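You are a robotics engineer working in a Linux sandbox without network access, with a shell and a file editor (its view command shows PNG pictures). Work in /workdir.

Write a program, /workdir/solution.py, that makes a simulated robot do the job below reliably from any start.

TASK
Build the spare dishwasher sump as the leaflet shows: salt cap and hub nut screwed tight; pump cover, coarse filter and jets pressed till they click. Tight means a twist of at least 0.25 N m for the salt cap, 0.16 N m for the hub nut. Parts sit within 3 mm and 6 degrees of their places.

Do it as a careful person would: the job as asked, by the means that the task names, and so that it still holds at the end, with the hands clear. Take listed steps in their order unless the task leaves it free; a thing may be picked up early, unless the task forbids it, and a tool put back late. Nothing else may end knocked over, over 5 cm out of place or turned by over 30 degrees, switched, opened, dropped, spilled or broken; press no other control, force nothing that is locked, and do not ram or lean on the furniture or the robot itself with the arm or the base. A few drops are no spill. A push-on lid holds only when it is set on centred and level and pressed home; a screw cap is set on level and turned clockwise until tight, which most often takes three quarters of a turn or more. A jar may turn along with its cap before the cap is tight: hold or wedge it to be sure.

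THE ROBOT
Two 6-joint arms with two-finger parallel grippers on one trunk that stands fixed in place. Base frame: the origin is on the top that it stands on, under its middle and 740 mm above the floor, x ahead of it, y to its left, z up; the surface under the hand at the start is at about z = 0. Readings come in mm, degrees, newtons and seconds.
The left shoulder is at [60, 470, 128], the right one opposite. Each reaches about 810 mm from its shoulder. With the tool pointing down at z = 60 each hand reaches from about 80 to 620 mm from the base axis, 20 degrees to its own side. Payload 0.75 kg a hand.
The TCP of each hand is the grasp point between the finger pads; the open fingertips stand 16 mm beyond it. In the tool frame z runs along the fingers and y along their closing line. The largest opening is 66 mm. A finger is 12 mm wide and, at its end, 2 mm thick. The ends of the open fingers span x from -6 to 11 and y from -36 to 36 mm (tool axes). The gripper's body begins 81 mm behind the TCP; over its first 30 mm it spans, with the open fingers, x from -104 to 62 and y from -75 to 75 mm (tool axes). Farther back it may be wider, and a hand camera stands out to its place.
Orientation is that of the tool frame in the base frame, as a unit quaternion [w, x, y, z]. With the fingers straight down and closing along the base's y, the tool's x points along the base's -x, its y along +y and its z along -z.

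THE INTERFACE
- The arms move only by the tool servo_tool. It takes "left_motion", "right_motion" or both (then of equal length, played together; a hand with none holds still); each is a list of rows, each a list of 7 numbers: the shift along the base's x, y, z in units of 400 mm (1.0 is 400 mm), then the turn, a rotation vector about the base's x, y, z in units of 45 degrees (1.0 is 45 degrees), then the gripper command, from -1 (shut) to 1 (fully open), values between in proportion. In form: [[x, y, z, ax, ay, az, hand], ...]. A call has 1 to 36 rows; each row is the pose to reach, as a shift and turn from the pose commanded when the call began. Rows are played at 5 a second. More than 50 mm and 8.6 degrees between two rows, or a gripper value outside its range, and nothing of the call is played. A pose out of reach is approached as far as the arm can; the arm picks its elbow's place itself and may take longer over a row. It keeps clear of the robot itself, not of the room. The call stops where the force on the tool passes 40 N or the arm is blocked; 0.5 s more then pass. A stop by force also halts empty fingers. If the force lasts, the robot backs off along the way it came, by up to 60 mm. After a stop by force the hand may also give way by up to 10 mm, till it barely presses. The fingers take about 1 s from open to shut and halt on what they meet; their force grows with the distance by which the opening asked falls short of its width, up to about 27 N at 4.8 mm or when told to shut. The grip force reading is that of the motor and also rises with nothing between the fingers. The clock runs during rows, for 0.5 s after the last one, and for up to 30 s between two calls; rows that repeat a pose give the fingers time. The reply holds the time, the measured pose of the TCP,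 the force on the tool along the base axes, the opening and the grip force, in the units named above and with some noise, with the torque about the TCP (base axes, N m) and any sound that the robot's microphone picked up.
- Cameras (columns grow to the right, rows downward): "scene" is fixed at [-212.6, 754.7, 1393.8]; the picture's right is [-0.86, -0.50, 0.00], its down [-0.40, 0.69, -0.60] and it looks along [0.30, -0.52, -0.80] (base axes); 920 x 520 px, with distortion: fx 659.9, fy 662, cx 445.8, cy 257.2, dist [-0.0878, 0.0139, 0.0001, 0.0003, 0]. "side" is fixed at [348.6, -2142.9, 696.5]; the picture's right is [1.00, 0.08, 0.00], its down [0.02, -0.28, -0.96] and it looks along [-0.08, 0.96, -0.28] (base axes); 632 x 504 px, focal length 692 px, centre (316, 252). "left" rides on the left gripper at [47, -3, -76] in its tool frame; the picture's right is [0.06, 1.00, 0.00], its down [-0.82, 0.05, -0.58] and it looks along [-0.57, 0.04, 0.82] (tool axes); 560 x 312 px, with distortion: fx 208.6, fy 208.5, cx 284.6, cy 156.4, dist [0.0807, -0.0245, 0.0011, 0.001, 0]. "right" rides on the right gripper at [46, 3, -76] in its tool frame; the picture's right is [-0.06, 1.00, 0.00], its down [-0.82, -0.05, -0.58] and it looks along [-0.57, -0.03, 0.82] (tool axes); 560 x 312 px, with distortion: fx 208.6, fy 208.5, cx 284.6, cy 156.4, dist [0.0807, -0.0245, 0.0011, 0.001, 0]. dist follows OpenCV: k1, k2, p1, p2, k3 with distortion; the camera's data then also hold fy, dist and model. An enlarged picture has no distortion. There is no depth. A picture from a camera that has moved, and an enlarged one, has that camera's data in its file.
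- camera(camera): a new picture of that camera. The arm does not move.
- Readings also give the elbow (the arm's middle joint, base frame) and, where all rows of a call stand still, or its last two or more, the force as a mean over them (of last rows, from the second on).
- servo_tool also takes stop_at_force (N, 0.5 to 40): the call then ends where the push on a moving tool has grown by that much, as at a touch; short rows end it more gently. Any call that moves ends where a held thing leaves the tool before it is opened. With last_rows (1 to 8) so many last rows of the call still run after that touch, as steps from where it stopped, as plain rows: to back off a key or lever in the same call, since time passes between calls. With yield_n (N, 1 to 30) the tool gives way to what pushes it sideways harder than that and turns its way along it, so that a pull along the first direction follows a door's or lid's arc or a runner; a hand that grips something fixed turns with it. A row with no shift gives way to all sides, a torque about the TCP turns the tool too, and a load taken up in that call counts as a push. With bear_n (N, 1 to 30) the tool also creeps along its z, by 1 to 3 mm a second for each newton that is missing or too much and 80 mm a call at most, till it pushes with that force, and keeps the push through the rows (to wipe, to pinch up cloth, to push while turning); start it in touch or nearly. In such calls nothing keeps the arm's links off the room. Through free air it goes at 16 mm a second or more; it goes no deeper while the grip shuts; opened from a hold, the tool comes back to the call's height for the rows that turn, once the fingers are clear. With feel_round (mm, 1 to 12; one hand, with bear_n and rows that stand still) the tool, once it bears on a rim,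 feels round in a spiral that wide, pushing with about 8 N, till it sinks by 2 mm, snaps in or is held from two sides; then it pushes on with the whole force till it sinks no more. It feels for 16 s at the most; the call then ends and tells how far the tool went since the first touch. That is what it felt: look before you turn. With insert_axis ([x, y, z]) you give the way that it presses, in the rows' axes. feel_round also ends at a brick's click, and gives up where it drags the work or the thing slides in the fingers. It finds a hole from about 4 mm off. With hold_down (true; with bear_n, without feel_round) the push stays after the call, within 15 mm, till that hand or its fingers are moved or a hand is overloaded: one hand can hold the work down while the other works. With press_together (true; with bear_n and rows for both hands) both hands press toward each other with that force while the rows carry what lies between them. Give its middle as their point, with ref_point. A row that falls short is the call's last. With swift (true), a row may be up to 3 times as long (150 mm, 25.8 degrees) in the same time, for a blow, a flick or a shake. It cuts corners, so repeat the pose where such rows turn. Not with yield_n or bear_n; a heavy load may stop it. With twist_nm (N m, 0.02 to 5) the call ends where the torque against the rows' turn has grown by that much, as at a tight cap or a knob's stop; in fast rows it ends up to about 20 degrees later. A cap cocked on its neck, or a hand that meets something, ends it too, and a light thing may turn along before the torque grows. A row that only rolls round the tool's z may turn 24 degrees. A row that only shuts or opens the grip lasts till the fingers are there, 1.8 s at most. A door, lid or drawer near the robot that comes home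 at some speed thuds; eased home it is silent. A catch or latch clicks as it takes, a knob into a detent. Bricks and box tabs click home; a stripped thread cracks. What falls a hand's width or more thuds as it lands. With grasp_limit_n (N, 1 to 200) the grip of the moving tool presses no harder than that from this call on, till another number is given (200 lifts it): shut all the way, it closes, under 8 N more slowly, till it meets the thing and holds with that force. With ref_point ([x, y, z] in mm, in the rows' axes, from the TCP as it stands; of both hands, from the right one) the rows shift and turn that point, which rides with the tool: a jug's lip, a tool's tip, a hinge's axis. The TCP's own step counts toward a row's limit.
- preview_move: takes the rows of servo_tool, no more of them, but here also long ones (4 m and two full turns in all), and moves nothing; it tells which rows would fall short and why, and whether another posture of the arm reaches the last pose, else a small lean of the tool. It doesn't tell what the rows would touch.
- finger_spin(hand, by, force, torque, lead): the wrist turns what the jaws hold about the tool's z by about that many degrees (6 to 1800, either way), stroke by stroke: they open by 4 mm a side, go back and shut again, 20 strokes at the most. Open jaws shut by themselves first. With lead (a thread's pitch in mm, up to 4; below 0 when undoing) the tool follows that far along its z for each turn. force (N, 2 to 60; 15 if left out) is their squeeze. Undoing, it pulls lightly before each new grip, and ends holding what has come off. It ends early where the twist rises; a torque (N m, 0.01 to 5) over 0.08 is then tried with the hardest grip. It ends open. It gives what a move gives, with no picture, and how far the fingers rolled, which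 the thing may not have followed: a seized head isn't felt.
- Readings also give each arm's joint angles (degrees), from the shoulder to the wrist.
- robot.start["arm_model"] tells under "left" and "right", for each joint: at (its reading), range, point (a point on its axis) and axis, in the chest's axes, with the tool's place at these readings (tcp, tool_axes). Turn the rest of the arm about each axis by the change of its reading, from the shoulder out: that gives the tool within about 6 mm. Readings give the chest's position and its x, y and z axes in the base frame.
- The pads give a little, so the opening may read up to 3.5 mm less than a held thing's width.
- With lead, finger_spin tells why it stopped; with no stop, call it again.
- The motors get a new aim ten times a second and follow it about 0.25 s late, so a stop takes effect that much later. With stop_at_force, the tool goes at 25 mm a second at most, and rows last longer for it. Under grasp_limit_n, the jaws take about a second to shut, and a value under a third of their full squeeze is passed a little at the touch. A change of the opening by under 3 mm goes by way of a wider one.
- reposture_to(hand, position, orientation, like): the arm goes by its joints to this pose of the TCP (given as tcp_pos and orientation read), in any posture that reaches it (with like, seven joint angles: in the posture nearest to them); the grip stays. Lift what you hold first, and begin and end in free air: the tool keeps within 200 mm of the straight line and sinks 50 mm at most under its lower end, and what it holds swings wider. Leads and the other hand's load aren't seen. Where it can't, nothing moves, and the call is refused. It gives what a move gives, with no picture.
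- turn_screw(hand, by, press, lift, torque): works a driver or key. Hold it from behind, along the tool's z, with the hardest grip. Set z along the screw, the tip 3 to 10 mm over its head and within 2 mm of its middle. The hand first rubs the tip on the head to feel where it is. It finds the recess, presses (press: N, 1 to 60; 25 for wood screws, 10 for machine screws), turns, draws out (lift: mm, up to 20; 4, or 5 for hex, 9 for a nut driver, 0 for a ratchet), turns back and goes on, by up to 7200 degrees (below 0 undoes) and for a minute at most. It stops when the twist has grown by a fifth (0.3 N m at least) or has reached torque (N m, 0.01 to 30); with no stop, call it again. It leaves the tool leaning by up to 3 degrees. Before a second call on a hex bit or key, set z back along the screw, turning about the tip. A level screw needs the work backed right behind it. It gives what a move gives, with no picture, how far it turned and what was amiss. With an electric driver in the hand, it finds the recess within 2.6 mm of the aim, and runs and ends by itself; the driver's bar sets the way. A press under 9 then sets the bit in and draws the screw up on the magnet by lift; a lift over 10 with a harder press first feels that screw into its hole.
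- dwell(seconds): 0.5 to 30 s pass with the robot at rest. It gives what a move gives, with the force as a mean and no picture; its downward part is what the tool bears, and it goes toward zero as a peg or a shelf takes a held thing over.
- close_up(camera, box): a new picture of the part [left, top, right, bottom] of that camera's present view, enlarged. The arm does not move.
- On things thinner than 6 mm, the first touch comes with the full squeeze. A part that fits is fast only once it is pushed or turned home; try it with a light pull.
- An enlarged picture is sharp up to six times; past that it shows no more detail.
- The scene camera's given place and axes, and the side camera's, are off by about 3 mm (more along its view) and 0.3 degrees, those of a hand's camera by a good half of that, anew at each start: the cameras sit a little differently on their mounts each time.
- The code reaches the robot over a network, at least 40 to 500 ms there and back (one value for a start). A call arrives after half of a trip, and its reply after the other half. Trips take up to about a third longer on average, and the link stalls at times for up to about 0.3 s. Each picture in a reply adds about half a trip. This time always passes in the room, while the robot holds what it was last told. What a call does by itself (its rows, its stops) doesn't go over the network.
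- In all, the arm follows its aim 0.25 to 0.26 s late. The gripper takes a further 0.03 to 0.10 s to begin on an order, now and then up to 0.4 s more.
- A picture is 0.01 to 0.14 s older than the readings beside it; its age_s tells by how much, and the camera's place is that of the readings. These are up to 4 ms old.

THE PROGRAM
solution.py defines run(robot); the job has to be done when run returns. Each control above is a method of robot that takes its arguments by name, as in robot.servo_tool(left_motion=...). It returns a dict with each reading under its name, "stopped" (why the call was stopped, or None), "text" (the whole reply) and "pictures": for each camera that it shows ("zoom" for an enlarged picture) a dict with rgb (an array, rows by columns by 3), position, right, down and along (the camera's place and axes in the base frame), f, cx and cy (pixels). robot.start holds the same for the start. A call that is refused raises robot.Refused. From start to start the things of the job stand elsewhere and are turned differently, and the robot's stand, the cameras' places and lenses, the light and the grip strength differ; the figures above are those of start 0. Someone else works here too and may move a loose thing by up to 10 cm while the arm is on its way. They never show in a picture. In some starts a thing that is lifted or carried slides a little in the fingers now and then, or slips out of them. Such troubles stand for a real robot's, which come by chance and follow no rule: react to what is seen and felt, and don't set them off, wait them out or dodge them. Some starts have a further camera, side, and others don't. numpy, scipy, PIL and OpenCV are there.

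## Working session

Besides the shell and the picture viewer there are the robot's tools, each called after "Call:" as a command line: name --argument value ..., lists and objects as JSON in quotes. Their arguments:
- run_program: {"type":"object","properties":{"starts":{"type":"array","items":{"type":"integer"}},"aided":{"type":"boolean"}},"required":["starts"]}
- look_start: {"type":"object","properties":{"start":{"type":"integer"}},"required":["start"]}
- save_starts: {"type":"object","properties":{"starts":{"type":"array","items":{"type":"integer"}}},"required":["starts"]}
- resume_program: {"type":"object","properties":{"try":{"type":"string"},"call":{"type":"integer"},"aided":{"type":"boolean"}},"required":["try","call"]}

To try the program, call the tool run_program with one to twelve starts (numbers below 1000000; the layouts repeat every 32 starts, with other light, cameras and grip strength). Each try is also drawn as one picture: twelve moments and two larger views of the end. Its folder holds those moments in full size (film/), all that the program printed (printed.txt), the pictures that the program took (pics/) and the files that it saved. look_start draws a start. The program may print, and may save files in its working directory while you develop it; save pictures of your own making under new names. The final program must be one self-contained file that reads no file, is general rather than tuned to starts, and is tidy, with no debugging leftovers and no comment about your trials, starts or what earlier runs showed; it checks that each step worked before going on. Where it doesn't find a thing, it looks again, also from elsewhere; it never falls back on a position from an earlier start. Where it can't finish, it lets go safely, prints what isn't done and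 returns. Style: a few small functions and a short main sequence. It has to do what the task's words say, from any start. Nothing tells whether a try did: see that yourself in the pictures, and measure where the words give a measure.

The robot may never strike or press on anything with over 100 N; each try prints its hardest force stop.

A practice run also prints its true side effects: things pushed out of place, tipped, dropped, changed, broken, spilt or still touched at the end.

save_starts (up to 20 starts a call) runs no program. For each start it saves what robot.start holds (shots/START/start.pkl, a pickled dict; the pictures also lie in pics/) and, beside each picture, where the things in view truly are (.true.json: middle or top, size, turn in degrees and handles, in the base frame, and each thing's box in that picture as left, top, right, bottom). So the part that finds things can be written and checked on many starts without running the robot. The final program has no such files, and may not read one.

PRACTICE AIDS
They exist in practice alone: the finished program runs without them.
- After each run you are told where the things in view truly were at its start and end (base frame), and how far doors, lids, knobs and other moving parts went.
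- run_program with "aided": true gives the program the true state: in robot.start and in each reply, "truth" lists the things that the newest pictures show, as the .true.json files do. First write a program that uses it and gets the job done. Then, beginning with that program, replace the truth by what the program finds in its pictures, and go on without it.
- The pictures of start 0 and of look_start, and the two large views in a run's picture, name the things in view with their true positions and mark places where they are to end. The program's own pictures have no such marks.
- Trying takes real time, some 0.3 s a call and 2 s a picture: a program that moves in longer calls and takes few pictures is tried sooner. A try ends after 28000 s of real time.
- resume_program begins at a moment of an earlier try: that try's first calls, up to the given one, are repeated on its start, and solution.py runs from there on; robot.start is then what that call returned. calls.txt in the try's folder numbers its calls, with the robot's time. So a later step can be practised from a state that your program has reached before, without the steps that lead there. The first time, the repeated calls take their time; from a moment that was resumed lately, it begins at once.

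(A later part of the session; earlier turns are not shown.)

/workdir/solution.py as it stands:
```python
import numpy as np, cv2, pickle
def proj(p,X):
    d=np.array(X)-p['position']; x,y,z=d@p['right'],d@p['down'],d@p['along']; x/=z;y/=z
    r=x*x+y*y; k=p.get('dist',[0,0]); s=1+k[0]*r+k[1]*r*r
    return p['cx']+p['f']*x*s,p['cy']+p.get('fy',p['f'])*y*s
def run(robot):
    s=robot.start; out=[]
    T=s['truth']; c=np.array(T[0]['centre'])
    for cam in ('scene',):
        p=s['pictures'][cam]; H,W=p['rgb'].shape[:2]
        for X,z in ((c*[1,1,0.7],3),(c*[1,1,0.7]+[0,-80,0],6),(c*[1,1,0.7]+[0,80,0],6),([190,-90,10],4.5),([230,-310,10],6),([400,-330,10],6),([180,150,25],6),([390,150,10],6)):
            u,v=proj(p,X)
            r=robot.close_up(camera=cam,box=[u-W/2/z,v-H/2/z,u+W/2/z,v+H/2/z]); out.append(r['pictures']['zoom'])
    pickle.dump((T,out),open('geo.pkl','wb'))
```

Call:
run_program --starts '[24,12,11,30,19]' --aided true

```text
start 24: the program ran to its end; ended at 5 s after 8 calls; force stops 0; side effects: none; picture: runs/006_start24/film.png
truly, at the start (base frame, mm): sump base middle [355.0, -93.0, 66.0], turned -92.0 degrees; pump impeller middle [260.0, -277.0, 14.0], turned -97.0 degrees; fine filter middle [224.0, 101.0, 25.0], turned -85.0 degrees; flat sieve middle [350.0, 155.0, 8.0], turned -99.0 degrees; salt seal middle [433.0, -289.0, 4.0], turned -99.0 degrees; thrust ring middle [319.0, -289.0, 5.0], turned -92.0 degrees; spray arm middle [164.0, -93.0, 12.0], turned -74.0 degrees; hub washer middle [365.0, -285.0, 4.0], turned -90.0 degrees; pump cover middle [173.0, -364.0, 14.0], turned -84.0 degrees; coarse filter middle [201.0, 217.0, 32.0], turned -60.0 degrees; salt cap middle [506.0, -396.0, 10.0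], turned -56.0 degrees; hub nut middle [450.0, 116.0, 10.0], turned -100.0 degrees; blue jet middle [415.0, -365.0, 8.0], turned -75.0 degrees; blue jet middle [233.0, -396.0, 8.0], turned -111.0 degrees; blue jet middle [296.0, -344.0, 8.0], turned -121.0 degrees; blue jet middle [281.0, -384.0, 8.0], turned -91.0 degrees
truly, at the end (base frame, mm): sump base middle [355.0, -93.0, 66.0], turned -92.0 degrees; pump impeller middle [260.0, -277.0, 14.0], turned -97.0 degrees; fine filter middle [224.0, 101.0, 25.0], turned -85.0 degrees; flat sieve middle [350.0, 155.0, 8.0], turned -99.0 degrees; salt seal middle [433.0, -289.0, 4.0], turned -99.0 degrees; thrust ring middle [319.0, -289.0, 5.0], turned -92.0 degrees; spray arm middle [164.0, -93.0, 12.0], turned -74.0 degrees; hub washer middle [365.0, -285.0, 4.0], turned -90.0 degrees; pump cover middle [173.0, -364.0, 14.0], turned -84.0 degrees; coarse filter middle [201.0, 217.0, 32.0], turned -60.0 degrees; salt cap middle [506.0, -396.0, 10.0], turned -56.0 degrees; hub nut middle [450.0, 116.0, 10.0], turned -100.0 degrees; blue jet middle [415.0, -365.0, 8.0], turned -75.0 degrees; blue jet middle [233.0, -396.0, 8.0], turned -111.0 degrees; blue jet middle [296.0, -344.0, 8.0], turned -121.0 degrees; blue jet middle [281.0, -384.0, 8.0], turned -91.0 degrees

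start 12: the program ran to its end; ended at 3 s after 8 calls; force stops 0; side effects: none; picture: runs/006_start12/film.png
truly, at the start (base frame, mm): sump base middle [347.0, -94.0, 66.0], turned -94.0 degrees; pump impeller middle [129.0, -240.0, 14.0], turned -123.0 degrees; fine filter middle [218.0, 147.0, 25.0], turned -122.0 degrees; flat sieve middle [340.0, 209.0, 8.0], turned -71.0 degrees; salt seal middle [438.0, -329.0, 4.0], turned -96.0 degrees; thrust ring middle [308.0, -289.0, 5.0], turned -83.0 degrees; spray arm middle [203.0, -104.0, 12.0], turned -90.0 degrees; hub washer middle [366.0, -292.0, 4.0], turned -88.0 degrees; pump cover middle [209.0, -357.0, 14.0], turned -75.0 degrees; coarse filter middle [202.0, 236.0, 32.0], turned -73.0 degrees; salt cap middle [531.0, -373.0, 10.0], turned -79.0 degrees; hub nut middle [379.0, 109.0, 10.0], turned -98.0 degrees; blue jet middle [230.0, -283.0, 8.0], turned -99.0 degrees; blue jet middle [269.0, -412.0, 8.0], turned -68.0 degrees; blue jet middle [416.0, -272.0, 8.0], turned -106.0 degrees; blue jet middle [454.0, -411.0, 8.0], turned -61.0 degrees
truly, at the end (base frame, mm): sump base middle [347.0, -94.0, 66.0], turned -94.0 degrees; pump impeller middle [129.0, -240.0, 14.0], turned -123.0 degrees; fine filter middle [218.0, 147.0, 25.0], turned -122.0 degrees; flat sieve middle [340.0, 209.0, 8.0], turned -71.0 degrees; salt seal middle [438.0, -329.0, 4.0], turned -96.0 degrees; thrust ring middle [308.0, -289.0, 5.0], turned -83.0 degrees; spray arm middle [203.0, -104.0, 12.0], turned -90.0 degrees; hub washer middle [366.0, -292.0, 4.0], turned -88.0 degrees; pump cover middle [209.0, -357.0, 14.0], turned -75.0 degrees; coarse filter middle [202.0, 236.0, 32.0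], turned -73.0 degrees; salt cap middle [531.0, -373.0, 10.0], turned -79.0 degrees; hub nut middle [379.0, 109.0, 10.0], turned -98.0 degrees; blue jet middle [230.0, -283.0, 8.0], turned -99.0 degrees; blue jet middle [269.0, -412.0, 8.0], turned -68.0 degrees; blue jet middle [416.0, -272.0, 8.0], turned -106.0 degrees; blue jet middle [454.0, -411.0, 8.0], turned -61.0 degrees

start 11: the program ran to its end; ended at 3 s after 8 calls; force stops 0; side effects: none; picture: runs/006_start11/film.png
truly, at the start (base frame, mm): sump base middle [382.0, -80.0, 66.0], turned -88.0 degrees; pump impeller middle [200.0, -279.0, 14.0], turned -67.0 degrees; fine filter middle [231.0, 125.0, 25.0], turned -73.0 degrees; flat sieve middle [360.0, 145.0, 8.0], turned -94.0 degrees; salt seal middle [433.0, -292.0, 4.0], turned -90.0 degrees; thrust ring middle [282.0, -283.0, 5.0], turned -76.0 degrees; spray arm middle [221.0, -100.0, 12.0], turned -100.0 degrees; hub washer middle [357.0, -296.0, 4.0], turned -92.0 degrees; pump cover middle [168.0, -361.0, 14.0], turned -110.0 degrees; coarse filter middle [111.0, 86.0, 32.0], turned -96.0 degrees; salt cap middle [460.0, -412.0, 10.0], turned -100.0 degrees; hub nut middle [452.0, 137.0, 10.0], turned -70.0 degrees; blue jet middle [238.0, -359.0, 8.0], turned -93.0 degrees; blue jet middle [270.0, -402.0, 8.0], turned -63.0 degrees; blue jet middle [325.0, -350.0, 8.0], turned -84.0 degrees; blue jet middle [284.0, -328.0, 8.0], turned -77.0 degrees
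truly, at the end (base frame, mm): sump base middle [382.0, -80.0, 66.0], turned -88.0 degrees; pump impeller middle [200.0, -279.0, 14.0], turned -67.0 degrees; fine filter middle [231.0, 125.0, 25.0], turned -73.0 degrees; flat sieve middle [360.0, 145.0, 8.0], turned -94.0 degrees; salt seal middle [433.0, -292.0, 4.0], turned -90.0 degrees; thrust ring middle [282.0, -283.0, 5.0], turned -76.0 degrees; spray arm middle [221.0, -100.0, 12.0], turned -100.0 degrees; hub washer middle [357.0, -296.0, 4.0], turned -92.0 degrees; pump cover middle [168.0, -361.0, 14.0], turned -110.0 degrees; coarse filter middle [111.0, 86.0, 32.0], turned -96.0 degrees; salt cap middle [460.0, -412.0, 10.0], turned -100.0 degrees; hub nut middle [452.0, 137.0, 10.0], turned -70.0 degrees; blue jet middle [238.0, -359.0, 8.0], turned -93.0 degrees; blue jet middle [270.0, -402.0, 8.0], turned -63.0 degrees; blue jet middle [325.0, -350.0, 8.0], turned -84.0 degrees; blue jet middle [284.0, -328.0, 8.0], turned -77.0 degrees

start 30: the program ran to its end; ended at 4 s after 8 calls; force stops 0; side effects: none; picture: runs/006_start30/film.png
truly, at the start (base frame, mm): sump base middle [361.0, -86.0, 66.0], turned -93.0 degrees; pump impeller middle [93.0, -189.0, 14.0], turned -72.0 degrees; fine filter middle [222.0, 122.0, 25.0], turned -76.0 degrees; flat sieve middle [331.0, 173.0, 8.0], turned -97.0 degrees; salt seal middle [448.0, -312.0, 4.0], turned -89.0 degrees; thrust ring middle [278.0, -277.0, 5.0], turned -78.0 degrees; spray arm middle [194.0, -85.0, 12.0], turned -80.0 degrees; hub washer middle [363.0, -278.0, 4.0], turned -62.0 degrees; pump cover middle [192.0, -371.0, 14.0], turned -94.0 degrees; coarse filter middle [135.0, 133.0, 32.0],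 turned -69.0 degrees; salt cap middle [492.0, -390.0, 10.0], turned -81.0 degrees; hub nut middle [426.0, 142.0, 10.0], turned -105.0 degrees; blue jet middle [193.0, -255.0, 8.0], turned -64.0 degrees; blue jet middle [289.0, -393.0, 8.0], turned -61.0 degrees; blue jet middle [337.0, -350.0, 8.0], turned -93.0 degrees; blue jet middle [243.0, -327.0, 8.0], turned -85.0 degrees
truly, at the end (base frame, mm): sump base middle [361.0, -86.0, 66.0], turned -93.0 degrees; pump impeller middle [93.0, -189.0, 14.0], turned -72.0 degrees; fine filter middle [222.0, 122.0, 25.0], turned -76.0 degrees; flat sieve middle [331.0, 173.0, 8.0], turned -97.0 degrees; salt seal middle [448.0, -312.0, 4.0], turned -89.0 degrees; thrust ring middle [278.0, -277.0, 5.0], turned -78.0 degrees; spray arm middle [194.0, -85.0, 12.0], turned -80.0 degrees; hub washer middle [363.0, -278.0, 4.0], turned -62.0 degrees; pump cover middle [192.0, -371.0, 14.0], turned -94.0 degrees; coarse filter middle [135.0, 133.0, 32.0], turned -69.0 degrees; salt cap middle [492.0, -390.0, 10.0], turned -81.0 degrees; hub nut middle [426.0, 142.0, 10.0], turned -105.0 degrees; blue jet middle [193.0, -255.0, 8.0], turned -64.0 degrees; blue jet middle [289.0, -393.0, 8.0], turned -61.0 degrees; blue jet middle [337.0, -350.0, 8.0], turned -93.0 degrees; blue jet middle [243.0, -327.0, 8.0], turned -85.0 degrees

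start 19: the program ran to its end; ended at 2 s after 8 calls; force stops 0; side effects: none; picture: runs/006_start19/film.png
truly, at the start (base frame, mm): sump base middle [375.0, -96.0, 66.0], turned -93.0 degrees; pump impeller middle [93.0, -150.0, 14.0], turned -60.0 degrees; fine filter middle [203.0, 107.0, 25.0], turned -98.0 degrees; flat sieve middle [335.0, 131.0, 8.0], turned -90.0 degrees; salt seal middle [428.0, -291.0, 4.0], turned -90.0 degrees; thrust ring middle [286.0, -290.0, 5.0], turned -91.0 degrees; spray arm middle [204.0, -78.0, 12.0], turned -89.0 degrees; hub washer middle [343.0, -282.0, 4.0], turned -82.0 degrees; pump cover middle [98.0, -232.0, 14.0], turned -109.0 degrees; coarse filter middle [171.0, 226.0, 32.0], turned -111.0 degrees; salt cap middle [480.0, -379.0, 10.0], turned -99.0 degrees; hub nut middle [431.0, 131.0, 10.0], turned -74.0 degrees; blue jet middle [206.0, -242.0, 8.0], turned -69.0 degrees; blue jet middle [237.0, -312.0, 8.0], turned -65.0 degrees; blue jet middle [266.0, -354.0, 8.0], turned -93.0 degrees; blue jet middle [304.0, -351.0, 8.0], turned -83.0 degrees
truly, at the end (base frame, mm): sump base middle [375.0, -96.0, 66.0], turned -93.0 degrees; pump impeller middle [93.0, -150.0, 14.0], turned -60.0 degrees; fine filter middle [203.0, 107.0, 25.0], turned -98.0 degrees; flat sieve middle [335.0, 131.0, 8.0], turned -90.0 degrees; salt seal middle [428.0, -291.0, 4.0], turned -90.0 degrees; thrust ring middle [286.0, -290.0, 5.0], turned -91.0 degrees; spray arm middle [204.0, -78.0, 12.0], turned -89.0 degrees; hub washer middle [343.0, -282.0, 4.0], turned -82.0 degrees; pump cover middle [98.0, -232.0, 14.0], turned -109.0 degrees; coarse filter middle [171.0, 226.0, 32.0], turned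 -111.0 degrees; salt cap middle [480.0, -379.0, 10.0], turned -99.0 degrees; hub nut middle [431.0, 131.0, 10.0], turned -74.0 degrees; blue jet middle [206.0, -242.0, 8.0], turned -69.0 degrees; blue jet middle [237.0, -312.0, 8.0], turned -65.0 degrees; blue jet middle [266.0, -354.0, 8.0], turned -93.0 degrees; blue jet middle [304.0, -351.0, 8.0], turned -83.0 degrees
```

```bash
cd /workdir; ls runs/006_start24; python3 -c "
import cv2,numpy as np,pickle
T,o=pickle.load(open('runs/006_start24/geo.pkl','rb'))
a=[o[i]['rgb'][...,::-1] for i in (1,2,4,6)]
cv2.imwrite('tmp/a.png',np.vstack([np.hstack(a[:2]),np.hstack(a[2:])]))
T,o=pickle.load(open('runs/006_start12/geo.pkl','rb'))
a=[o[i]['rgb'][...,::-1] for i in (1,2,4,3)]
cv2.imwrite('tmp/b.png',np.vstack([np.hstack(a[:2]),np.hstack(a[2:])]))
"
```

```text
calls.txt
film
film.png
geo.pkl
pics
printed.txt
solution.py
```

View /workdir/tmp/a.png

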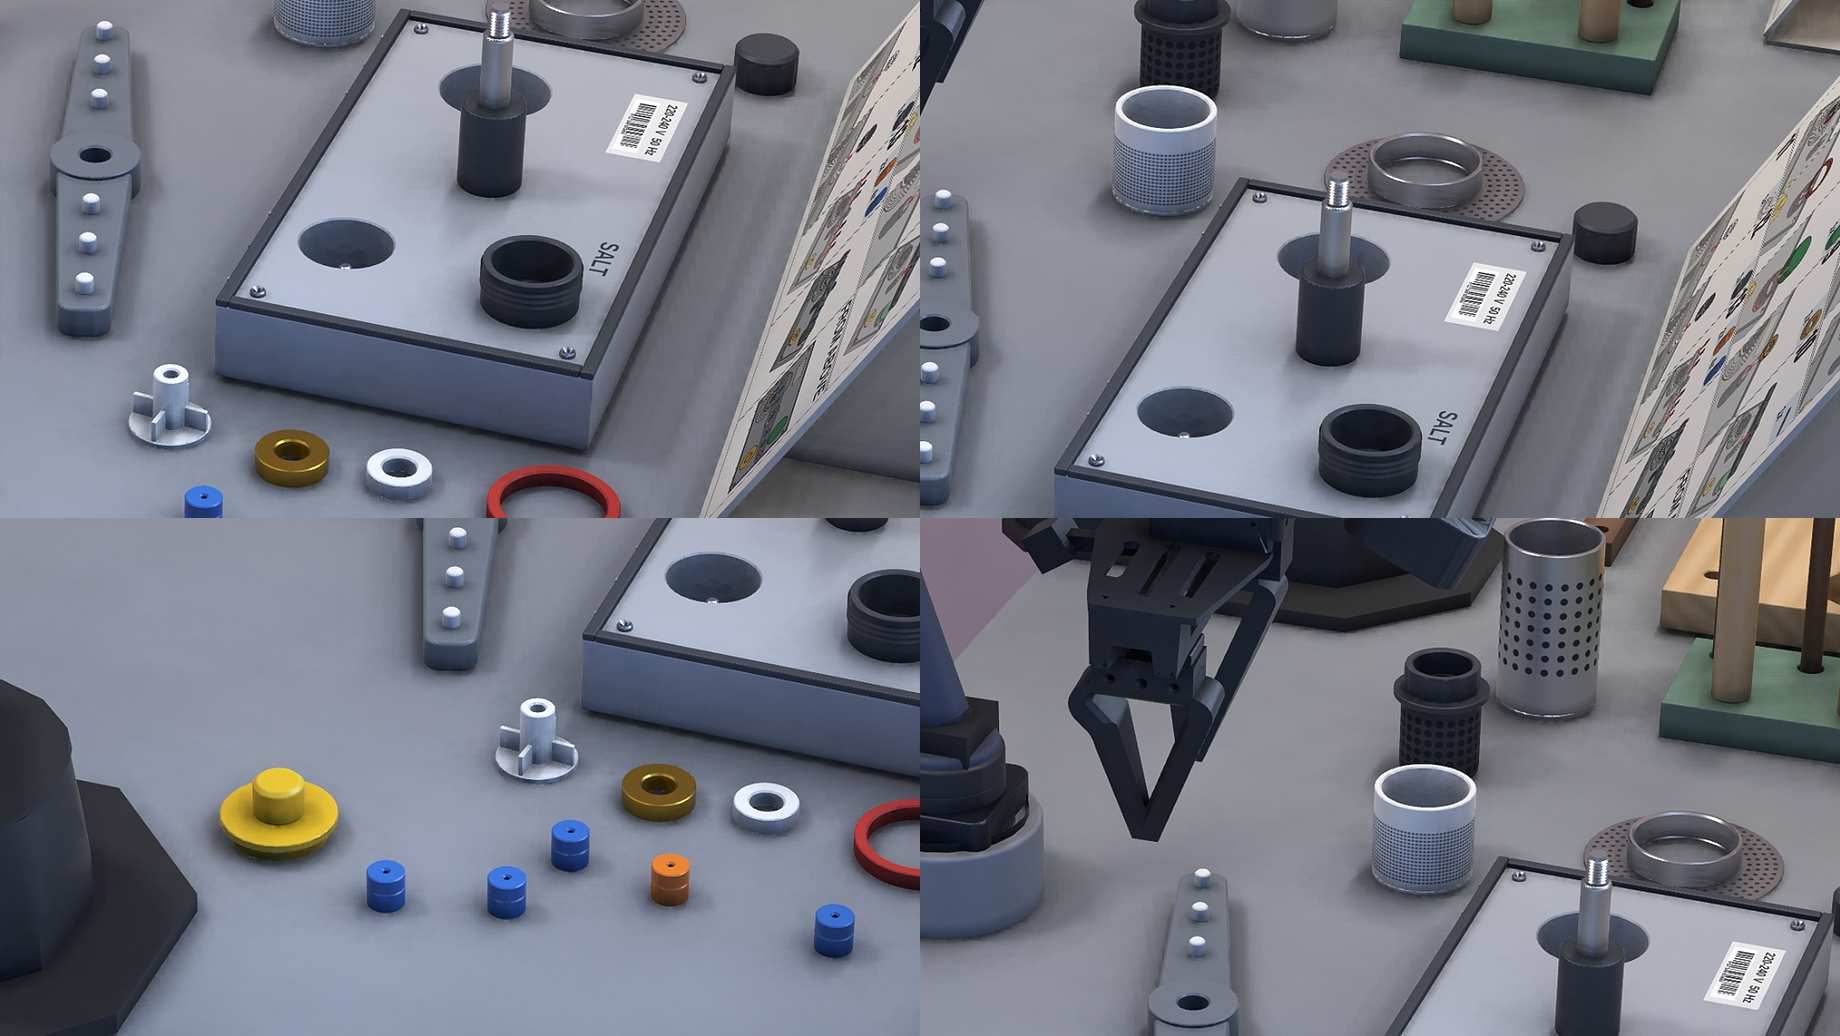

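View /workdir/tmp/b.png

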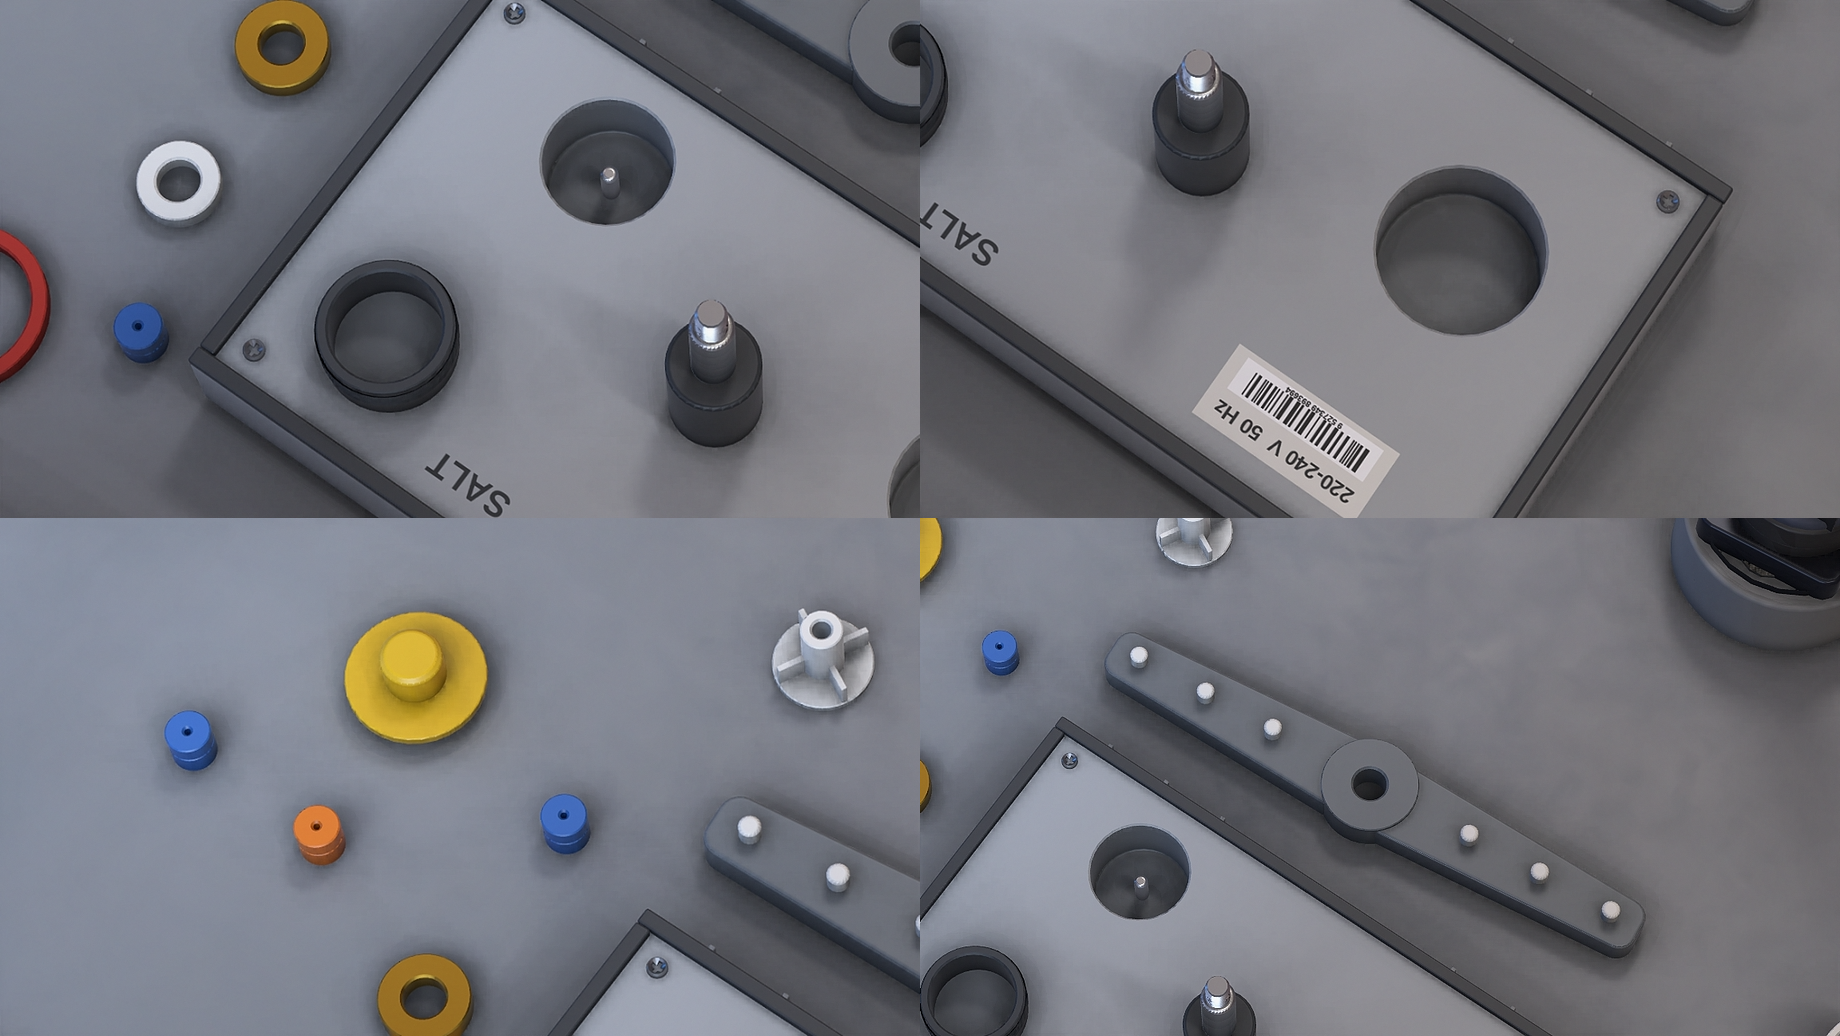

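```bash
cd /workdir; cat > tmp/exp1.py <<'E'
import numpy as np, cv2, pickle
from scipy.spatial.transform import Rotation as Rot
def R_of(q): return Rot.from_quat([q[1],q[2],q[3],q[0]]).as_matrix()
def down(yaw): return Rot.from_euler('z',yaw,degrees=True).as_matrix()@np.diag([-1.,1,-1])
class Arm:
    def __init__(s,robot,side):
        s.robot,s.side=robot,side; s.r=robot.start
        s.p=np.array(s.r[side+'_tcp_pos']); s.R=R_of(s.r[side+'_orientation']); s.g=1
    def go(s,p,R,g=None,step=35,hold=1):
        if g is not None: s.g=g
        d=np.array(p,float)-s.p; w=Rot.from_matrix(R@s.R.T).as_rotvec(degrees=True)
        n=int(max(1,np.ceil(np.linalg.norm(d)/step),np.ceil(np.linalg.norm(w)/7)))
        rows=[list(d*k/n/400)+list(w*k/n/45)+[s.g] for k in list(range(1,n+1))+[n]*hold]
        s.r=s.robot.servo_tool(**{s.side+'_motion':rows}); s.p=np.array(p,float); s.R=R
        if s.r['stopped']: print(s.r['text'][:300])
def run(robot):
    s=robot.start; log=[]
    def rec(a,pic=True):
        r=robot.camera(camera=a.side) if pic else a.r
        log.append(dict(side=a.side,cp=a.p,cR=a.R,r={k:v for k,v in r.items() if k not in('text',)}))
        print(a.side,a.p,np.round(np.array(r[a.side+'_tcp_pos'])-a.p,1),np.round(Rot.from_matrix(R_of(r[a.side+'_orientation'])@a.R.T).as_rotvec(degrees=True),2),r[a.side+'_force'])
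    a=Arm(robot,'right'); rec(a)
    for p,y in (([300,-200,240],0),([330,-90,230],0),([330,-90,200],0),([330,-90,230],0),([350,-90,230],0),([330,-90,230],0),([330,-70,230],0),([330,-90,230],0),([330,-90,230],45),([330,-90,230],90),([330,-150,200],90),([300,-170,120],60),([300,-170,80],60),([300,-170,120],60),([200,-100,120],20),([180,-250,140],50),([300,-300,100],70),([300,-300,60],70),([400,-350,100],90),([300,-400,200],70),([250,-200,200],-20),([300,-350,280],0)):
        a.go(p,down(y)); rec(a)
    b=Arm(robot,'left')
    for p,y in (([330,300,260],0),([300,150,230],-60),([300,0,200],-60),([330,0,130],-60),([330,0,160],-60),([330,0,160],0),([200,100,150],-40),([400,150,150],-90),([330,300,260],-60)):
        b.go(p,down(y)); rec(b)
    pickle.dump((s,log),open('log.pkl','wb'))
E
cp tmp/exp1.py solution.py
```

```text
(no output)
```

Call:
run_program --starts '[12,1,2]' --aided true

```text
start 12: the program crashed; ended at 0 s after 1 calls; force stops 0; side effects: none; picture: runs/007_start12/film.png
truly, at the start (base frame, mm): sump base middle [347.0, -94.0, 66.0], turned -94.0 degrees; pump impeller middle [129.0, -240.0, 14.0], turned -123.0 degrees; fine filter middle [218.0, 147.0, 25.0], turned -122.0 degrees; flat sieve middle [340.0, 209.0, 8.0], turned -71.0 degrees; salt seal middle [438.0, -329.0, 4.0], turned -96.0 degrees; thrust ring middle [308.0, -289.0, 5.0], turned -83.0 degrees; spray arm middle [203.0, -104.0, 12.0], turned -90.0 degrees; hub washer middle [366.0, -292.0, 4.0], turned -88.0 degrees; pump cover middle [209.0, -357.0, 14.0], turned -75.0 degrees; coarse filter middle [202.0, 236.0, 32.0], turned -73.0 degrees; salt cap middle [531.0, -373.0, 10.0], turned -79.0 degrees; hub nut middle [379.0, 109.0, 10.0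], turned -98.0 degrees; blue jet middle [230.0, -283.0, 8.0], turned -99.0 degrees; blue jet middle [269.0, -412.0, 8.0], turned -68.0 degrees; blue jet middle [416.0, -272.0, 8.0], turned -106.0 degrees; blue jet middle [454.0, -411.0, 8.0], turned -61.0 degrees
truly, at the end (base frame, mm): sump base middle [347.0, -94.0, 66.0], turned -94.0 degrees; pump impeller middle [129.0, -240.0, 14.0], turned -123.0 degrees; fine filter middle [218.0, 147.0, 25.0], turned -122.0 degrees; flat sieve middle [340.0, 209.0, 8.0], turned -71.0 degrees; salt seal middle [438.0, -329.0, 4.0], turned -96.0 degrees; thrust ring middle [308.0, -289.0, 5.0], turned -83.0 degrees; spray arm middle [203.0, -104.0, 12.0], turned -90.0 degrees; hub washer middle [366.0, -292.0, 4.0], turned -88.0 degrees; pump cover middle [209.0, -357.0, 14.0], turned -75.0 degrees; coarse filter middle [202.0, 236.0, 32.0], turned -73.0 degrees; salt cap middle [531.0, -373.0, 10.0], turned -79.0 degrees; hub nut middle [379.0, 109.0, 10.0], turned -98.0 degrees; blue jet middle [230.0, -283.0, 8.0], turned -99.0 degrees; blue jet middle [269.0, -412.0, 8.0], turned -68.0 degrees; blue jet middle [416.0, -272.0, 8.0], turned -106.0 degrees; blue jet middle [454.0, -411.0, 8.0], turned -61.0 degrees
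Traceback (most recent call last):
  File "solution.py", line 22, in run
    a=Arm(robot,'right'); rec(a)
                          ~~~^^^
  File "solution.py", line 21, in rec
    print(a.side,a.p,np.round(np.array(r[a.side+'_tcp_pos'])-a.p,1),np.round(Rot.from_matrix(R_of(r[a.side+'_orientation'])@a.R.T).as_rotvec(degrees=True),2),r[a.side+'_force'])
                                       ~^^^^^^^^^^^^^^^^^^^
KeyError: 'right_tcp_pos'

start 1: the program crashed; ended at 0 s after 1 calls; force stops 0; side effects: none; picture: runs/007_start1/film.png
truly, at the start (base frame, mm): sump base middle [376.0, -88.0, 66.0], turned -85.0 degrees; pump impeller middle [170.0, -280.0, 14.0], turned -87.0 degrees; fine filter middle [180.0, 96.0, 25.0], turned -71.0 degrees; flat sieve middle [342.0, 166.0, 8.0], turned -105.0 degrees; salt seal middle [431.0, -289.0, 4.0], turned -89.0 degrees; thrust ring middle [275.0, -280.0, 5.0], turned -87.0 degrees; spray arm middle [188.0, -96.0, 12.0], turned -106.0 degrees; hub washer middle [327.0, -276.0, 4.0], turned -103.0 degrees; pump cover middle [191.0, -356.0, 14.0], turned -73.0 degrees; coarse filter middle [180.0, 221.0, 32.0], turned -93.0 degrees; salt cap middle [491.0, -381.0, 10.0], turned -127.0 degrees; hub nut middle [447.0, 98.0, 10.0], turned -86.0 degrees; blue jet middle [274.0, -349.0, 8.0], turned -98.0 degrees; blue jet middle [256.0, -384.0, 8.0], turned -98.0 degrees; blue jet middle [329.0, -347.0, 8.0], turned -77.0 degrees; blue jet middle [319.0, -391.0, 8.0], turned -55.0 degrees
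truly, at the end (base frame, mm): sump base middle [376.0, -88.0, 66.0], turned -85.0 degrees; pump impeller middle [170.0, -280.0, 14.0], turned -87.0 degrees; fine filter middle [180.0, 96.0, 25.0], turned -71.0 degrees; flat sieve middle [342.0, 166.0, 8.0], turned -105.0 degrees; salt seal middle [431.0, -289.0, 4.0], turned -89.0 degrees; thrust ring middle [275.0, -280.0, 5.0], turned -87.0 degrees; spray arm middle [188.0, -96.0, 12.0], turned -106.0 degrees; hub washer middle [327.0, -276.0, 4.0], turned -103.0 degrees; pump cover middle [191.0, -356.0, 14.0], turned -73.0 degrees; coarse filter middle [180.0, 221.0, 32.0], turned -93.0 degrees; salt cap middle [491.0, -381.0, 10.0], turned -127.0 degrees; hub nut middle [447.0, 98.0, 10.0], turned -86.0 degrees; blue jet middle [274.0, -349.0, 8.0], turned -98.0 degrees; blue jet middle [256.0, -384.0, 8.0], turned -98.0 degrees; blue jet middle [329.0, -347.0, 8.0], turned -77.0 degrees; blue jet middle [319.0, -391.0, 8.0], turned -55.0 degrees
Traceback (most recent call last):
  File "solution.py", line 22, in run
    a=Arm(robot,'right'); rec(a)
                          ~~~^^^
  File "solution.py", line 21, in rec
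    print(a.side,a.p,np.round(np.array(r[a.side+'_tcp_pos'])-a.p,1),np.round(Rot.from_matrix(R_of(r[a.side+'_orientation'])@a.R.T).as_rotvec(degrees=True),2),r[a.side+'_force'])
                                       ~^^^^^^^^^^^^^^^^^^^
KeyError: 'right_tcp_pos'

start 2: the program crashed; ended at 0 s after 1 calls; force stops 0; side effects: none; picture: runs/007_start2/film.png
truly, at the start (base frame, mm): sump base middle [372.0, -94.0, 66.0], turned -86.0 degrees; pump impeller middle [216.0, -257.0, 14.0], turned -115.0 degrees; fine filter middle [185.0, 139.0, 25.0], turned -126.0 degrees; flat sieve middle [332.0, 143.0, 8.0], turned -95.0 degrees; salt seal middle [435.0, -309.0, 4.0], turned -101.0 degrees; thrust ring middle [309.0, -299.0, 5.0], turned -87.0 degrees; spray arm middle [166.0, -71.0, 12.0], turned -78.0 degrees; hub washer middle [365.0, -299.0, 4.0], turned -87.0 degrees; pump cover middle [141.0, -250.0, 14.0], turned -87.0 degrees; coarse filter middle [205.0, 227.0, 32.0], turned -78.0 degrees; salt cap middle [456.0, -417.0, 10.0], turned -101.0 degrees; hub nut middle [454.0, 105.0, 10.0], turned -106.0 degrees; blue jet middle [184.0, -311.0, 8.0], turned -103.0 degrees; blue jet middle [215.0, -400.0, 8.0], turned -76.0 degrees; blue jet middle [252.0, -371.0, 8.0], turned -121.0 degrees; blue jet middle [295.0, -411.0, 8.0], turned -99.0 degrees
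truly, at the end (base frame, mm): sump base middle [372.0, -94.0, 66.0], turned -86.0 degrees; pump impeller middle [216.0, -257.0, 14.0], turned -115.0 degrees; fine filter middle [185.0, 139.0, 25.0], turned -126.0 degrees; flat sieve middle [332.0, 143.0, 8.0], turned -95.0 degrees; salt seal middle [435.0, -309.0, 4.0], turned -101.0 degrees; thrust ring middle [309.0, -299.0, 5.0], turned -87.0 degrees; spray arm middle [166.0, -71.0, 12.0], turned -78.0 degrees; hub washer middle [365.0, -299.0, 4.0], turned -87.0 degrees; pump cover middle [141.0, -250.0, 14.0], turned -87.0 degrees; coarse filter middle [205.0, 227.0, 32.0], turned -78.0 degrees; salt cap middle [456.0, -417.0, 10.0], turned -101.0 degrees; hub nut middle [454.0, 105.0, 10.0], turned -106.0 degrees; blue jet middle [184.0, -311.0, 8.0], turned -103.0 degrees; blue jet middle [215.0, -400.0, 8.0], turned -76.0 degrees; blue jet middle [252.0, -371.0, 8.0], turned -121.0 degrees; blue jet middle [295.0, -411.0, 8.0], turned -99.0 degrees
Traceback (most recent call last):
  File "solution.py", line 22, in run
    a=Arm(robot,'right'); rec(a)
                          ~~~^^^
  File "solution.py", line 21, in rec
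    print(a.side,a.p,np.round(np.array(r[a.side+'_tcp_pos'])-a.p,1),np.round(Rot.from_matrix(R_of(r[a.side+'_orientation'])@a.R.T).as_rotvec(degrees=True),2),r[a.side+'_force'])
                                       ~^^^^^^^^^^^^^^^^^^^
KeyError: 'right_tcp_pos'
```

```bash
cd /workdir; python3 - <<'E'
s=open('tmp/exp1.py').read()
s=s.replace("r=robot.camera(camera=a.side) if pic else a.r","r=dict(a.r); r['pictures']=robot.camera(camera=a.side)['pictures']")
open('tmp/exp1.py','w').write(s)
E
cp tmp/exp1.py solution.py
```

```text
(no output)
```

Call:
run_program --starts '[12,1]'

```text
start 12: the program ran to its end; ended at 68 s after 63 calls; force stops 0; side effects: none; picture: runs/008_start12/film.png
truly, at the start (base frame, mm): sump base middle [347.0, -94.0, 66.0], turned -94.0 degrees; pump impeller middle [129.0, -240.0, 14.0], turned -123.0 degrees; fine filter middle [218.0, 147.0, 25.0], turned -122.0 degrees; flat sieve middle [340.0, 209.0, 8.0], turned -71.0 degrees; salt seal middle [438.0, -329.0, 4.0], turned -96.0 degrees; thrust ring middle [308.0, -289.0, 5.0], turned -83.0 degrees; spray arm middle [203.0, -104.0, 12.0], turned -90.0 degrees; hub washer middle [366.0, -292.0, 4.0], turned -88.0 degrees; pump cover middle [209.0, -357.0, 14.0], turned -75.0 degrees; coarse filter middle [202.0, 236.0, 32.0], turned -73.0 degrees; salt cap middle [531.0, -373.0, 10.0], turned -79.0 degrees; hub nut middle [379.0, 109.0, 10.0], turned -98.0 degrees; blue jet middle [230.0, -283.0, 8.0], turned -99.0 degrees; blue jet middle [269.0, -412.0, 8.0], turned -68.0 degrees; blue jet middle [416.0, -272.0, 8.0], turned -106.0 degrees; blue jet middle [454.0, -411.0, 8.0], turned -61.0 degrees
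truly, at the end (base frame, mm): sump base middle [347.0, -94.0, 66.0], turned -94.0 degrees; pump impeller middle [129.0, -240.0, 14.0], turned -123.0 degrees; fine filter middle [218.0, 147.0, 25.0], turned -122.0 degrees; flat sieve middle [340.0, 209.0, 8.0], turned -71.0 degrees; salt seal middle [438.0, -329.0, 4.0], turned -96.0 degrees; thrust ring middle [308.0, -289.0, 5.0], turned -83.0 degrees; spray arm middle [203.0, -104.0, 12.0], turned -90.0 degrees; hub washer middle [366.0, -292.0, 4.0], turned -88.0 degrees; pump cover middle [209.0, -357.0, 14.0], turned -75.0 degrees; coarse filter middle [202.0, 236.0, 32.0], turned -73.0 degrees; salt cap middle [531.0, -373.0, 10.0], turned -79.0 degrees; hub nut middle [379.0, 109.0, 10.0], turned -98.0 degrees; blue jet middle [230.0, -283.0, 8.0], turned -99.0 degrees; blue jet middle [269.0, -412.0, 8.0], turned -68.0 degrees; blue jet middle [416.0, -272.0, 8.0], turned -106.0 degrees; blue jet middle [454.0, -411.0, 8.0], turned -61.0 degrees
 257.5] [0. 0. 0.] [0. 0. 0.] [-0.4, 0.2, 0.7]
right [ 300. -200.  240.] [-2.3 -2.7 -2.6] [-0.69  0.23  0.11] [-6.6, -7.8, -5.8]
right [330. -90. 230.] [-1.7 -1.2 -2.6] [-0.92  0.    0.23] [-9.3, -11.7, -6.1]
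right [330. -90. 200.] [-0.2  0.8 -2. ] [-0.92  0.    0.11] [4.1, 7.2, 4.3]
right [330. -90. 230.] [-0.3  0.6 -2.8] [-0.92  0.    0.11] [-9.1, -12.6, -7.5]
right [350. -90. 230.] [-1.2  1.2 -2.9] [-0.92  0.   -0.23] [-10.2, -12.8, -8.3]
right [330. -90. 230.] [  1.5   3.7 -11. ] [-1.83  0.57  0.23] [11.1, 14.8, 6.2]
right [330. -70. 230.] [-0.1  0.  -3.9] [-0.92  0.    0.23] [-9.3, -13.9, -8.2]
right [330. -90. 230.] [  1.1   3.5 -11.3] [-1.83  0.57 -0.11] [11.4, 16.2, 5.7]
right [330. -90. 230.] [  0.2   1.9 -11.3] [-1.35  0.56 -0.08] [2.0, 1.5, -2.0]
right [330. -90. 230.] [  0.7   2.3 -11.3] [-0.89  0.89 -0.08] [1.1, 3.1, -2.4]
right [ 330. -150.  200.] [ 1.5 -0.1 -7.1] [-0.89  1.05 -0.16] [10.7, 11.8, 3.0]
right [ 300. -170.  120.] [-0.6 -0.7 -5.2] [-0.5   0.64  0.  ] [8.1, 10.2, 0.6]
right [ 300. -170.   80.] [-1.1 -1.1  2.2] [ 0.53 -0.23  0.  ] [0.9, 0.1, 4.4]
right [ 300. -170.  120.] [ -3.3  -3.6 -11. ] [-0.87  0.82  0.1 ] [0.8, 1.0, -5.5]
right [ 200. -100.  120.] [-1.4 -4.  -1. ] [-0.39 -0.42  0.15] [-3.1, -9.9, -3.2]
right [ 180. -250.  140.] [ 0.2  0.8 -0.9] [-0.11 -0.3  -0.2 ] [4.5, 8.3, 0.4]
right [ 300. -300.  100.] [-5.  -3.4 -0.7] [0.11 0.64 0.05] [-6.7, -4.4, -0.5]
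right [ 300. -300.   60.] [-0.5 -0.8  3.4] [ 0.64 -0.11  0.05] [0.1, 0.3, 5.0]
right [ 400. -350.  100.] [-4.2 -1.2 -2.8] [ 0.32  0.49 -0.32] [-8.5, -2.4, -1.1]
right [ 300. -400.  200.] [ 1.  -0.8 -1. ] [0.6  0.14 0.05] [8.8, 2.6, 1.7]
right [ 250. -200.  200.] [-1.1 -3.  -2.4] [-0.96 -0.18  0.42] [-3.9, -6.8, -5.2]
right [ 300. -350.  280.] [ 0.1  2.1 -6.3] [-1.03  0.8   0.  ] [1.4, 0.0, -5.6]
left [330. 300. 260.] [-2.2 -0.7 -1.5] [ 0.46  0.11 -0.23] [-4.1, 3.4, -6.2]
left [300. 150. 230.] [-1.2  3.  -1.2] [0.21 0.14 0.41] [-6.3, 9.3, -5.0]
left [300.   0. 200.] [-0.9  1.2 -2.7] [ 0.21  0.14 -0.1 ] [-9.0, 19.4, -8.6]
left [330.   0. 130.] [-0.2  0.1  1.6] [-0.21 -0.14 -0.  ] [2.0, -2.9, 4.0]
left [330.   0. 160.] [-0.2  0.7 -4.7] [ 0.16  0.04 -0.  ] [-7.3, 12.5, -4.1]
left [330.   0. 160.] [ 0.8  0.6 -3. ] [ 0.92 -0.34 -0.11] [-4.0, 7.7, -2.0]
left [200. 100. 150.] [ 2.7  0.2 -5.5] [ 0.94 -0.1   0.23] [4.2, -12.4, 2.0]
left [400. 150. 150.] [-0.9  1.4 -2.7] [-0.32  0.65  0.16] [-9.3, 9.6, -4.1]
left [330. 300. 260.] [ 2.6 -3.2 -2.2] [-0.44  0.39 -0.26] [9.6, -6.3, 3.3]

start 1: the program ran to its end; ended at 66 s after 63 calls; force stops 0; side effects: none; picture: runs/008_start1/film.png
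truly, at the start (base frame, mm): sump base middle [376.0, -88.0, 66.0], turned -85.0 degrees; pump impeller middle [170.0, -280.0, 14.0], turned -87.0 degrees; fine filter middle [180.0, 96.0, 25.0], turned -71.0 degrees; flat sieve middle [342.0, 166.0, 8.0], turned -105.0 degrees; salt seal middle [431.0, -289.0, 4.0], turned -89.0 degrees; thrust ring middle [275.0, -280.0, 5.0], turned -87.0 degrees; spray arm middle [188.0, -96.0, 12.0], turned -106.0 degrees; hub washer middle [327.0, -276.0, 4.0], turned -103.0 degrees; pump cover middle [191.0, -356.0, 14.0], turned -73.0 degrees; coarse filter middle [180.0, 221.0, 32.0], turned -93.0 degrees; salt cap middle [491.0, -381.0, 10.0], turned -127.0 degrees; hub nut middle [447.0, 98.0, 10.0], turned -86.0 degrees; blue jet middle [274.0, -349.0, 8.0], turned -98.0 degrees; blue jet middle [256.0, -384.0, 8.0], turned -98.0 degrees; blue jet middle [329.0, -347.0, 8.0], turned -77.0 degrees; blue jet middle [319.0, -391.0, 8.0], turned -55.0 degrees
truly, at the end (base frame, mm): sump base middle [376.0, -88.0, 66.0], turned -85.0 degrees; pump impeller middle [170.0, -280.0, 14.0], turned -87.0 degrees; fine filter middle [180.0, 96.0, 25.0], turned -71.0 degrees; flat sieve middle [342.0, 166.0, 8.0], turned -105.0 degrees; salt seal middle [431.0, -289.0, 4.0], turned -89.0 degrees; thrust ring middle [275.0, -280.0, 5.0], turned -87.0 degrees; spray arm middle [188.0, -96.0, 12.0], turned -106.0 degrees; hub washer middle [327.0, -276.0, 4.0], turned -103.0 degrees; pump cover middle [191.0, -356.0, 14.0], turned -73.0 degrees; coarse filter middle [180.0, 221.0, 32.0], turned -93.0 degrees; salt cap middle [491.0, -381.0, 10.0], turned -127.0 degrees; hub nut middle [447.0, 98.0, 10.0], turned -86.0 degrees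; blue jet middle [274.0, -349.0, 8.0], turned -98.0 degrees; blue jet middle [256.0, -384.0, 8.0], turned -98.0 degrees; blue jet middle [329.0, -347.0, 8.0], turned -77.0 degrees; blue jet middle [319.0, -391.0, 8.0], turned -55.0 degrees
ht [ 307.2 -363.9  257.6] [0. 0. 0.] [0. 0. 0.] [0.1, 0.1, -0.3]
right [ 300. -200.  240.] [-1.9 -1.   0.9] [-0.34  0.    0.23] [-5.4, -5.5, -4.6]
right [330. -90. 230.] [-0.7 -1.5 -4.2] [-0.46 -0.11  0.11] [-6.8, -11.8, -6.0]
right [330. -90. 200.] [ 0.6  0.4 -3.3] [-0.69  0.11  0.11] [5.4, 7.5, 4.1]
right [330. -90. 230.] [-0.8 -1.2 -1.9] [-0.46 -0.11  0.  ] [-7.4, -11.1, -5.7]
right [350. -90. 230.] [-0.8 -1.7 -2.3] [-0.34 -0.11  0.  ] [-8.5, -11.3, -5.7]
right [330. -90. 230.] [  1.1   0.2 -12. ] [-1.38  0.57  0.11] [9.9, 13.6, 4.0]
right [330. -70. 230.] [-1.2 -1.8 -3.4] [-0.46 -0.23  0.11] [-9.2, -12.6, -7.0]
right [330. -90. 230.] [  0.8   1.8 -13.1] [-1.49  0.57  0.  ] [10.7, 14.5, 4.6]
right [330. -90. 230.] [  0.3   1.  -11.5] [-1.16  1.01 -0.18] [1.1, 1.0, -3.7]
right [330. -90. 230.] [-0.3  1.3 -5.3] [-0.49  1.3  -0.16] [-3.2, -3.8, -2.6]
right [ 330. -150.  200.] [ 0.7 -0.5 -6.8] [-0.65  1.62 -0.16] [9.3, 9.7, 3.0]
right [ 300. -170.  120.] [ 1.1 -2.9 -7.4] [-0.37  1.11 -0.1 ] [7.4, 8.3, 0.0]
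right [ 300. -170.   80.] [ 0.8 -1.7  2.8] [ 0.34  0.33 -0.25] [0.7, -0.6, 3.2]
right [ 300. -170.  120.] [ 0.3 -2.3 -9.4] [-0.86  1.49 -0.25] [1.7, 0.6, -5.6]
right [ 200. -100.  120.] [ 0.2 -4.6 -1.3] [-0.09 -0.13  0.15] [-3.0, -8.9, -0.7]
right [ 180. -250.  140.] [-0.5 -0.7  1.7] [-0.05  0.1   0.16] [3.1, 7.5, 0.1]
right [ 300. -300.  100.] [-4.1 -1.9  2.2] [0.3  0.77 0.05] [-6.2, -3.7, -1.3]
right [ 300. -300.   60.] [ 0.9 -1.7  5.1] [0.47 0.33 0.21] [-0.3, 1.4, 3.2]
right [ 400. -350.  100.] [-1.6 -0.8 -1.9] [0.49 0.97 0.16] [-8.2, -2.6, -1.4]
right [ 300. -400.  200.] [ 0.6 -0.1 -2.2] [0.42 0.99 0.46] [8.4, 3.4, 2.6]
right [ 250. -200.  200.] [ 0.7 -1.6 -1.5] [-0.47 -0.03  0.19] [-4.6, -6.5, -3.6]
right [ 300. -350.  280.] [ 1.7  2.5 -4.6] [-0.46  0.8   0.  ] [2.3, 1.1, -4.9]
left [330. 300. 260.] [-1.9  0.1  1.1] [ 0.46 -0.11 -0.11] [-5.5, 4.2, -5.9]
left [300. 150. 230.] [-0.2  0.9 -2.2] [0.11 0.2  0.41] [-6.3, 8.8, -5.3]
left [300.   0. 200.] [-0.8  2.5 -0.6] [ 0.11  0.2  -0.  ] [-9.0, 17.7, -8.1]
left [330.   0. 130.] [-1.2  0.4  1.5] [-0.16 -0.04  0.1 ] [0.7, -2.3, 4.8]
left [330.   0. 160.] [-1.5  1.4 -2.2] [0.16 0.04 0.16] [-10.3, 17.9, -5.9]
left [330.   0. 160.] [ 0.9  1.4 -2.4] [ 1.03 -0.34 -0.11] [2.2, -2.7, 3.4]
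left [200. 100. 150.] [ 3.6  0.7 -7.3] [ 1.09 -0.03  0.27] [5.0, -11.9, 1.4]
left [400. 150. 150.] [-3.   3.5 -2.8] [0.08 0.57 0.16] [-10.4, 9.1, -4.5]
left [330. 300. 260.] [ 3.7 -0.1 -0.2] [-0.28  0.43 -0.41] [8.5, -5.2, 3.0]
```

```bash
cd /workdir; python3 -c "
import cv2,numpy as np,pickle
s,L=pickle.load(open('runs/008_start12/log.pkl','rb'))
a=[L[i]['r']['pictures'][L[i]['side']]['rgb'][...,::-1] for i in (1,2,9,10,13,15,18,26,27)]
cv2.imwrite('tmp/a.png',np.vstack([np.hstack(a[i*3:i*3+3]) for i in range(3)]))
"
```

```text
(no output)
```

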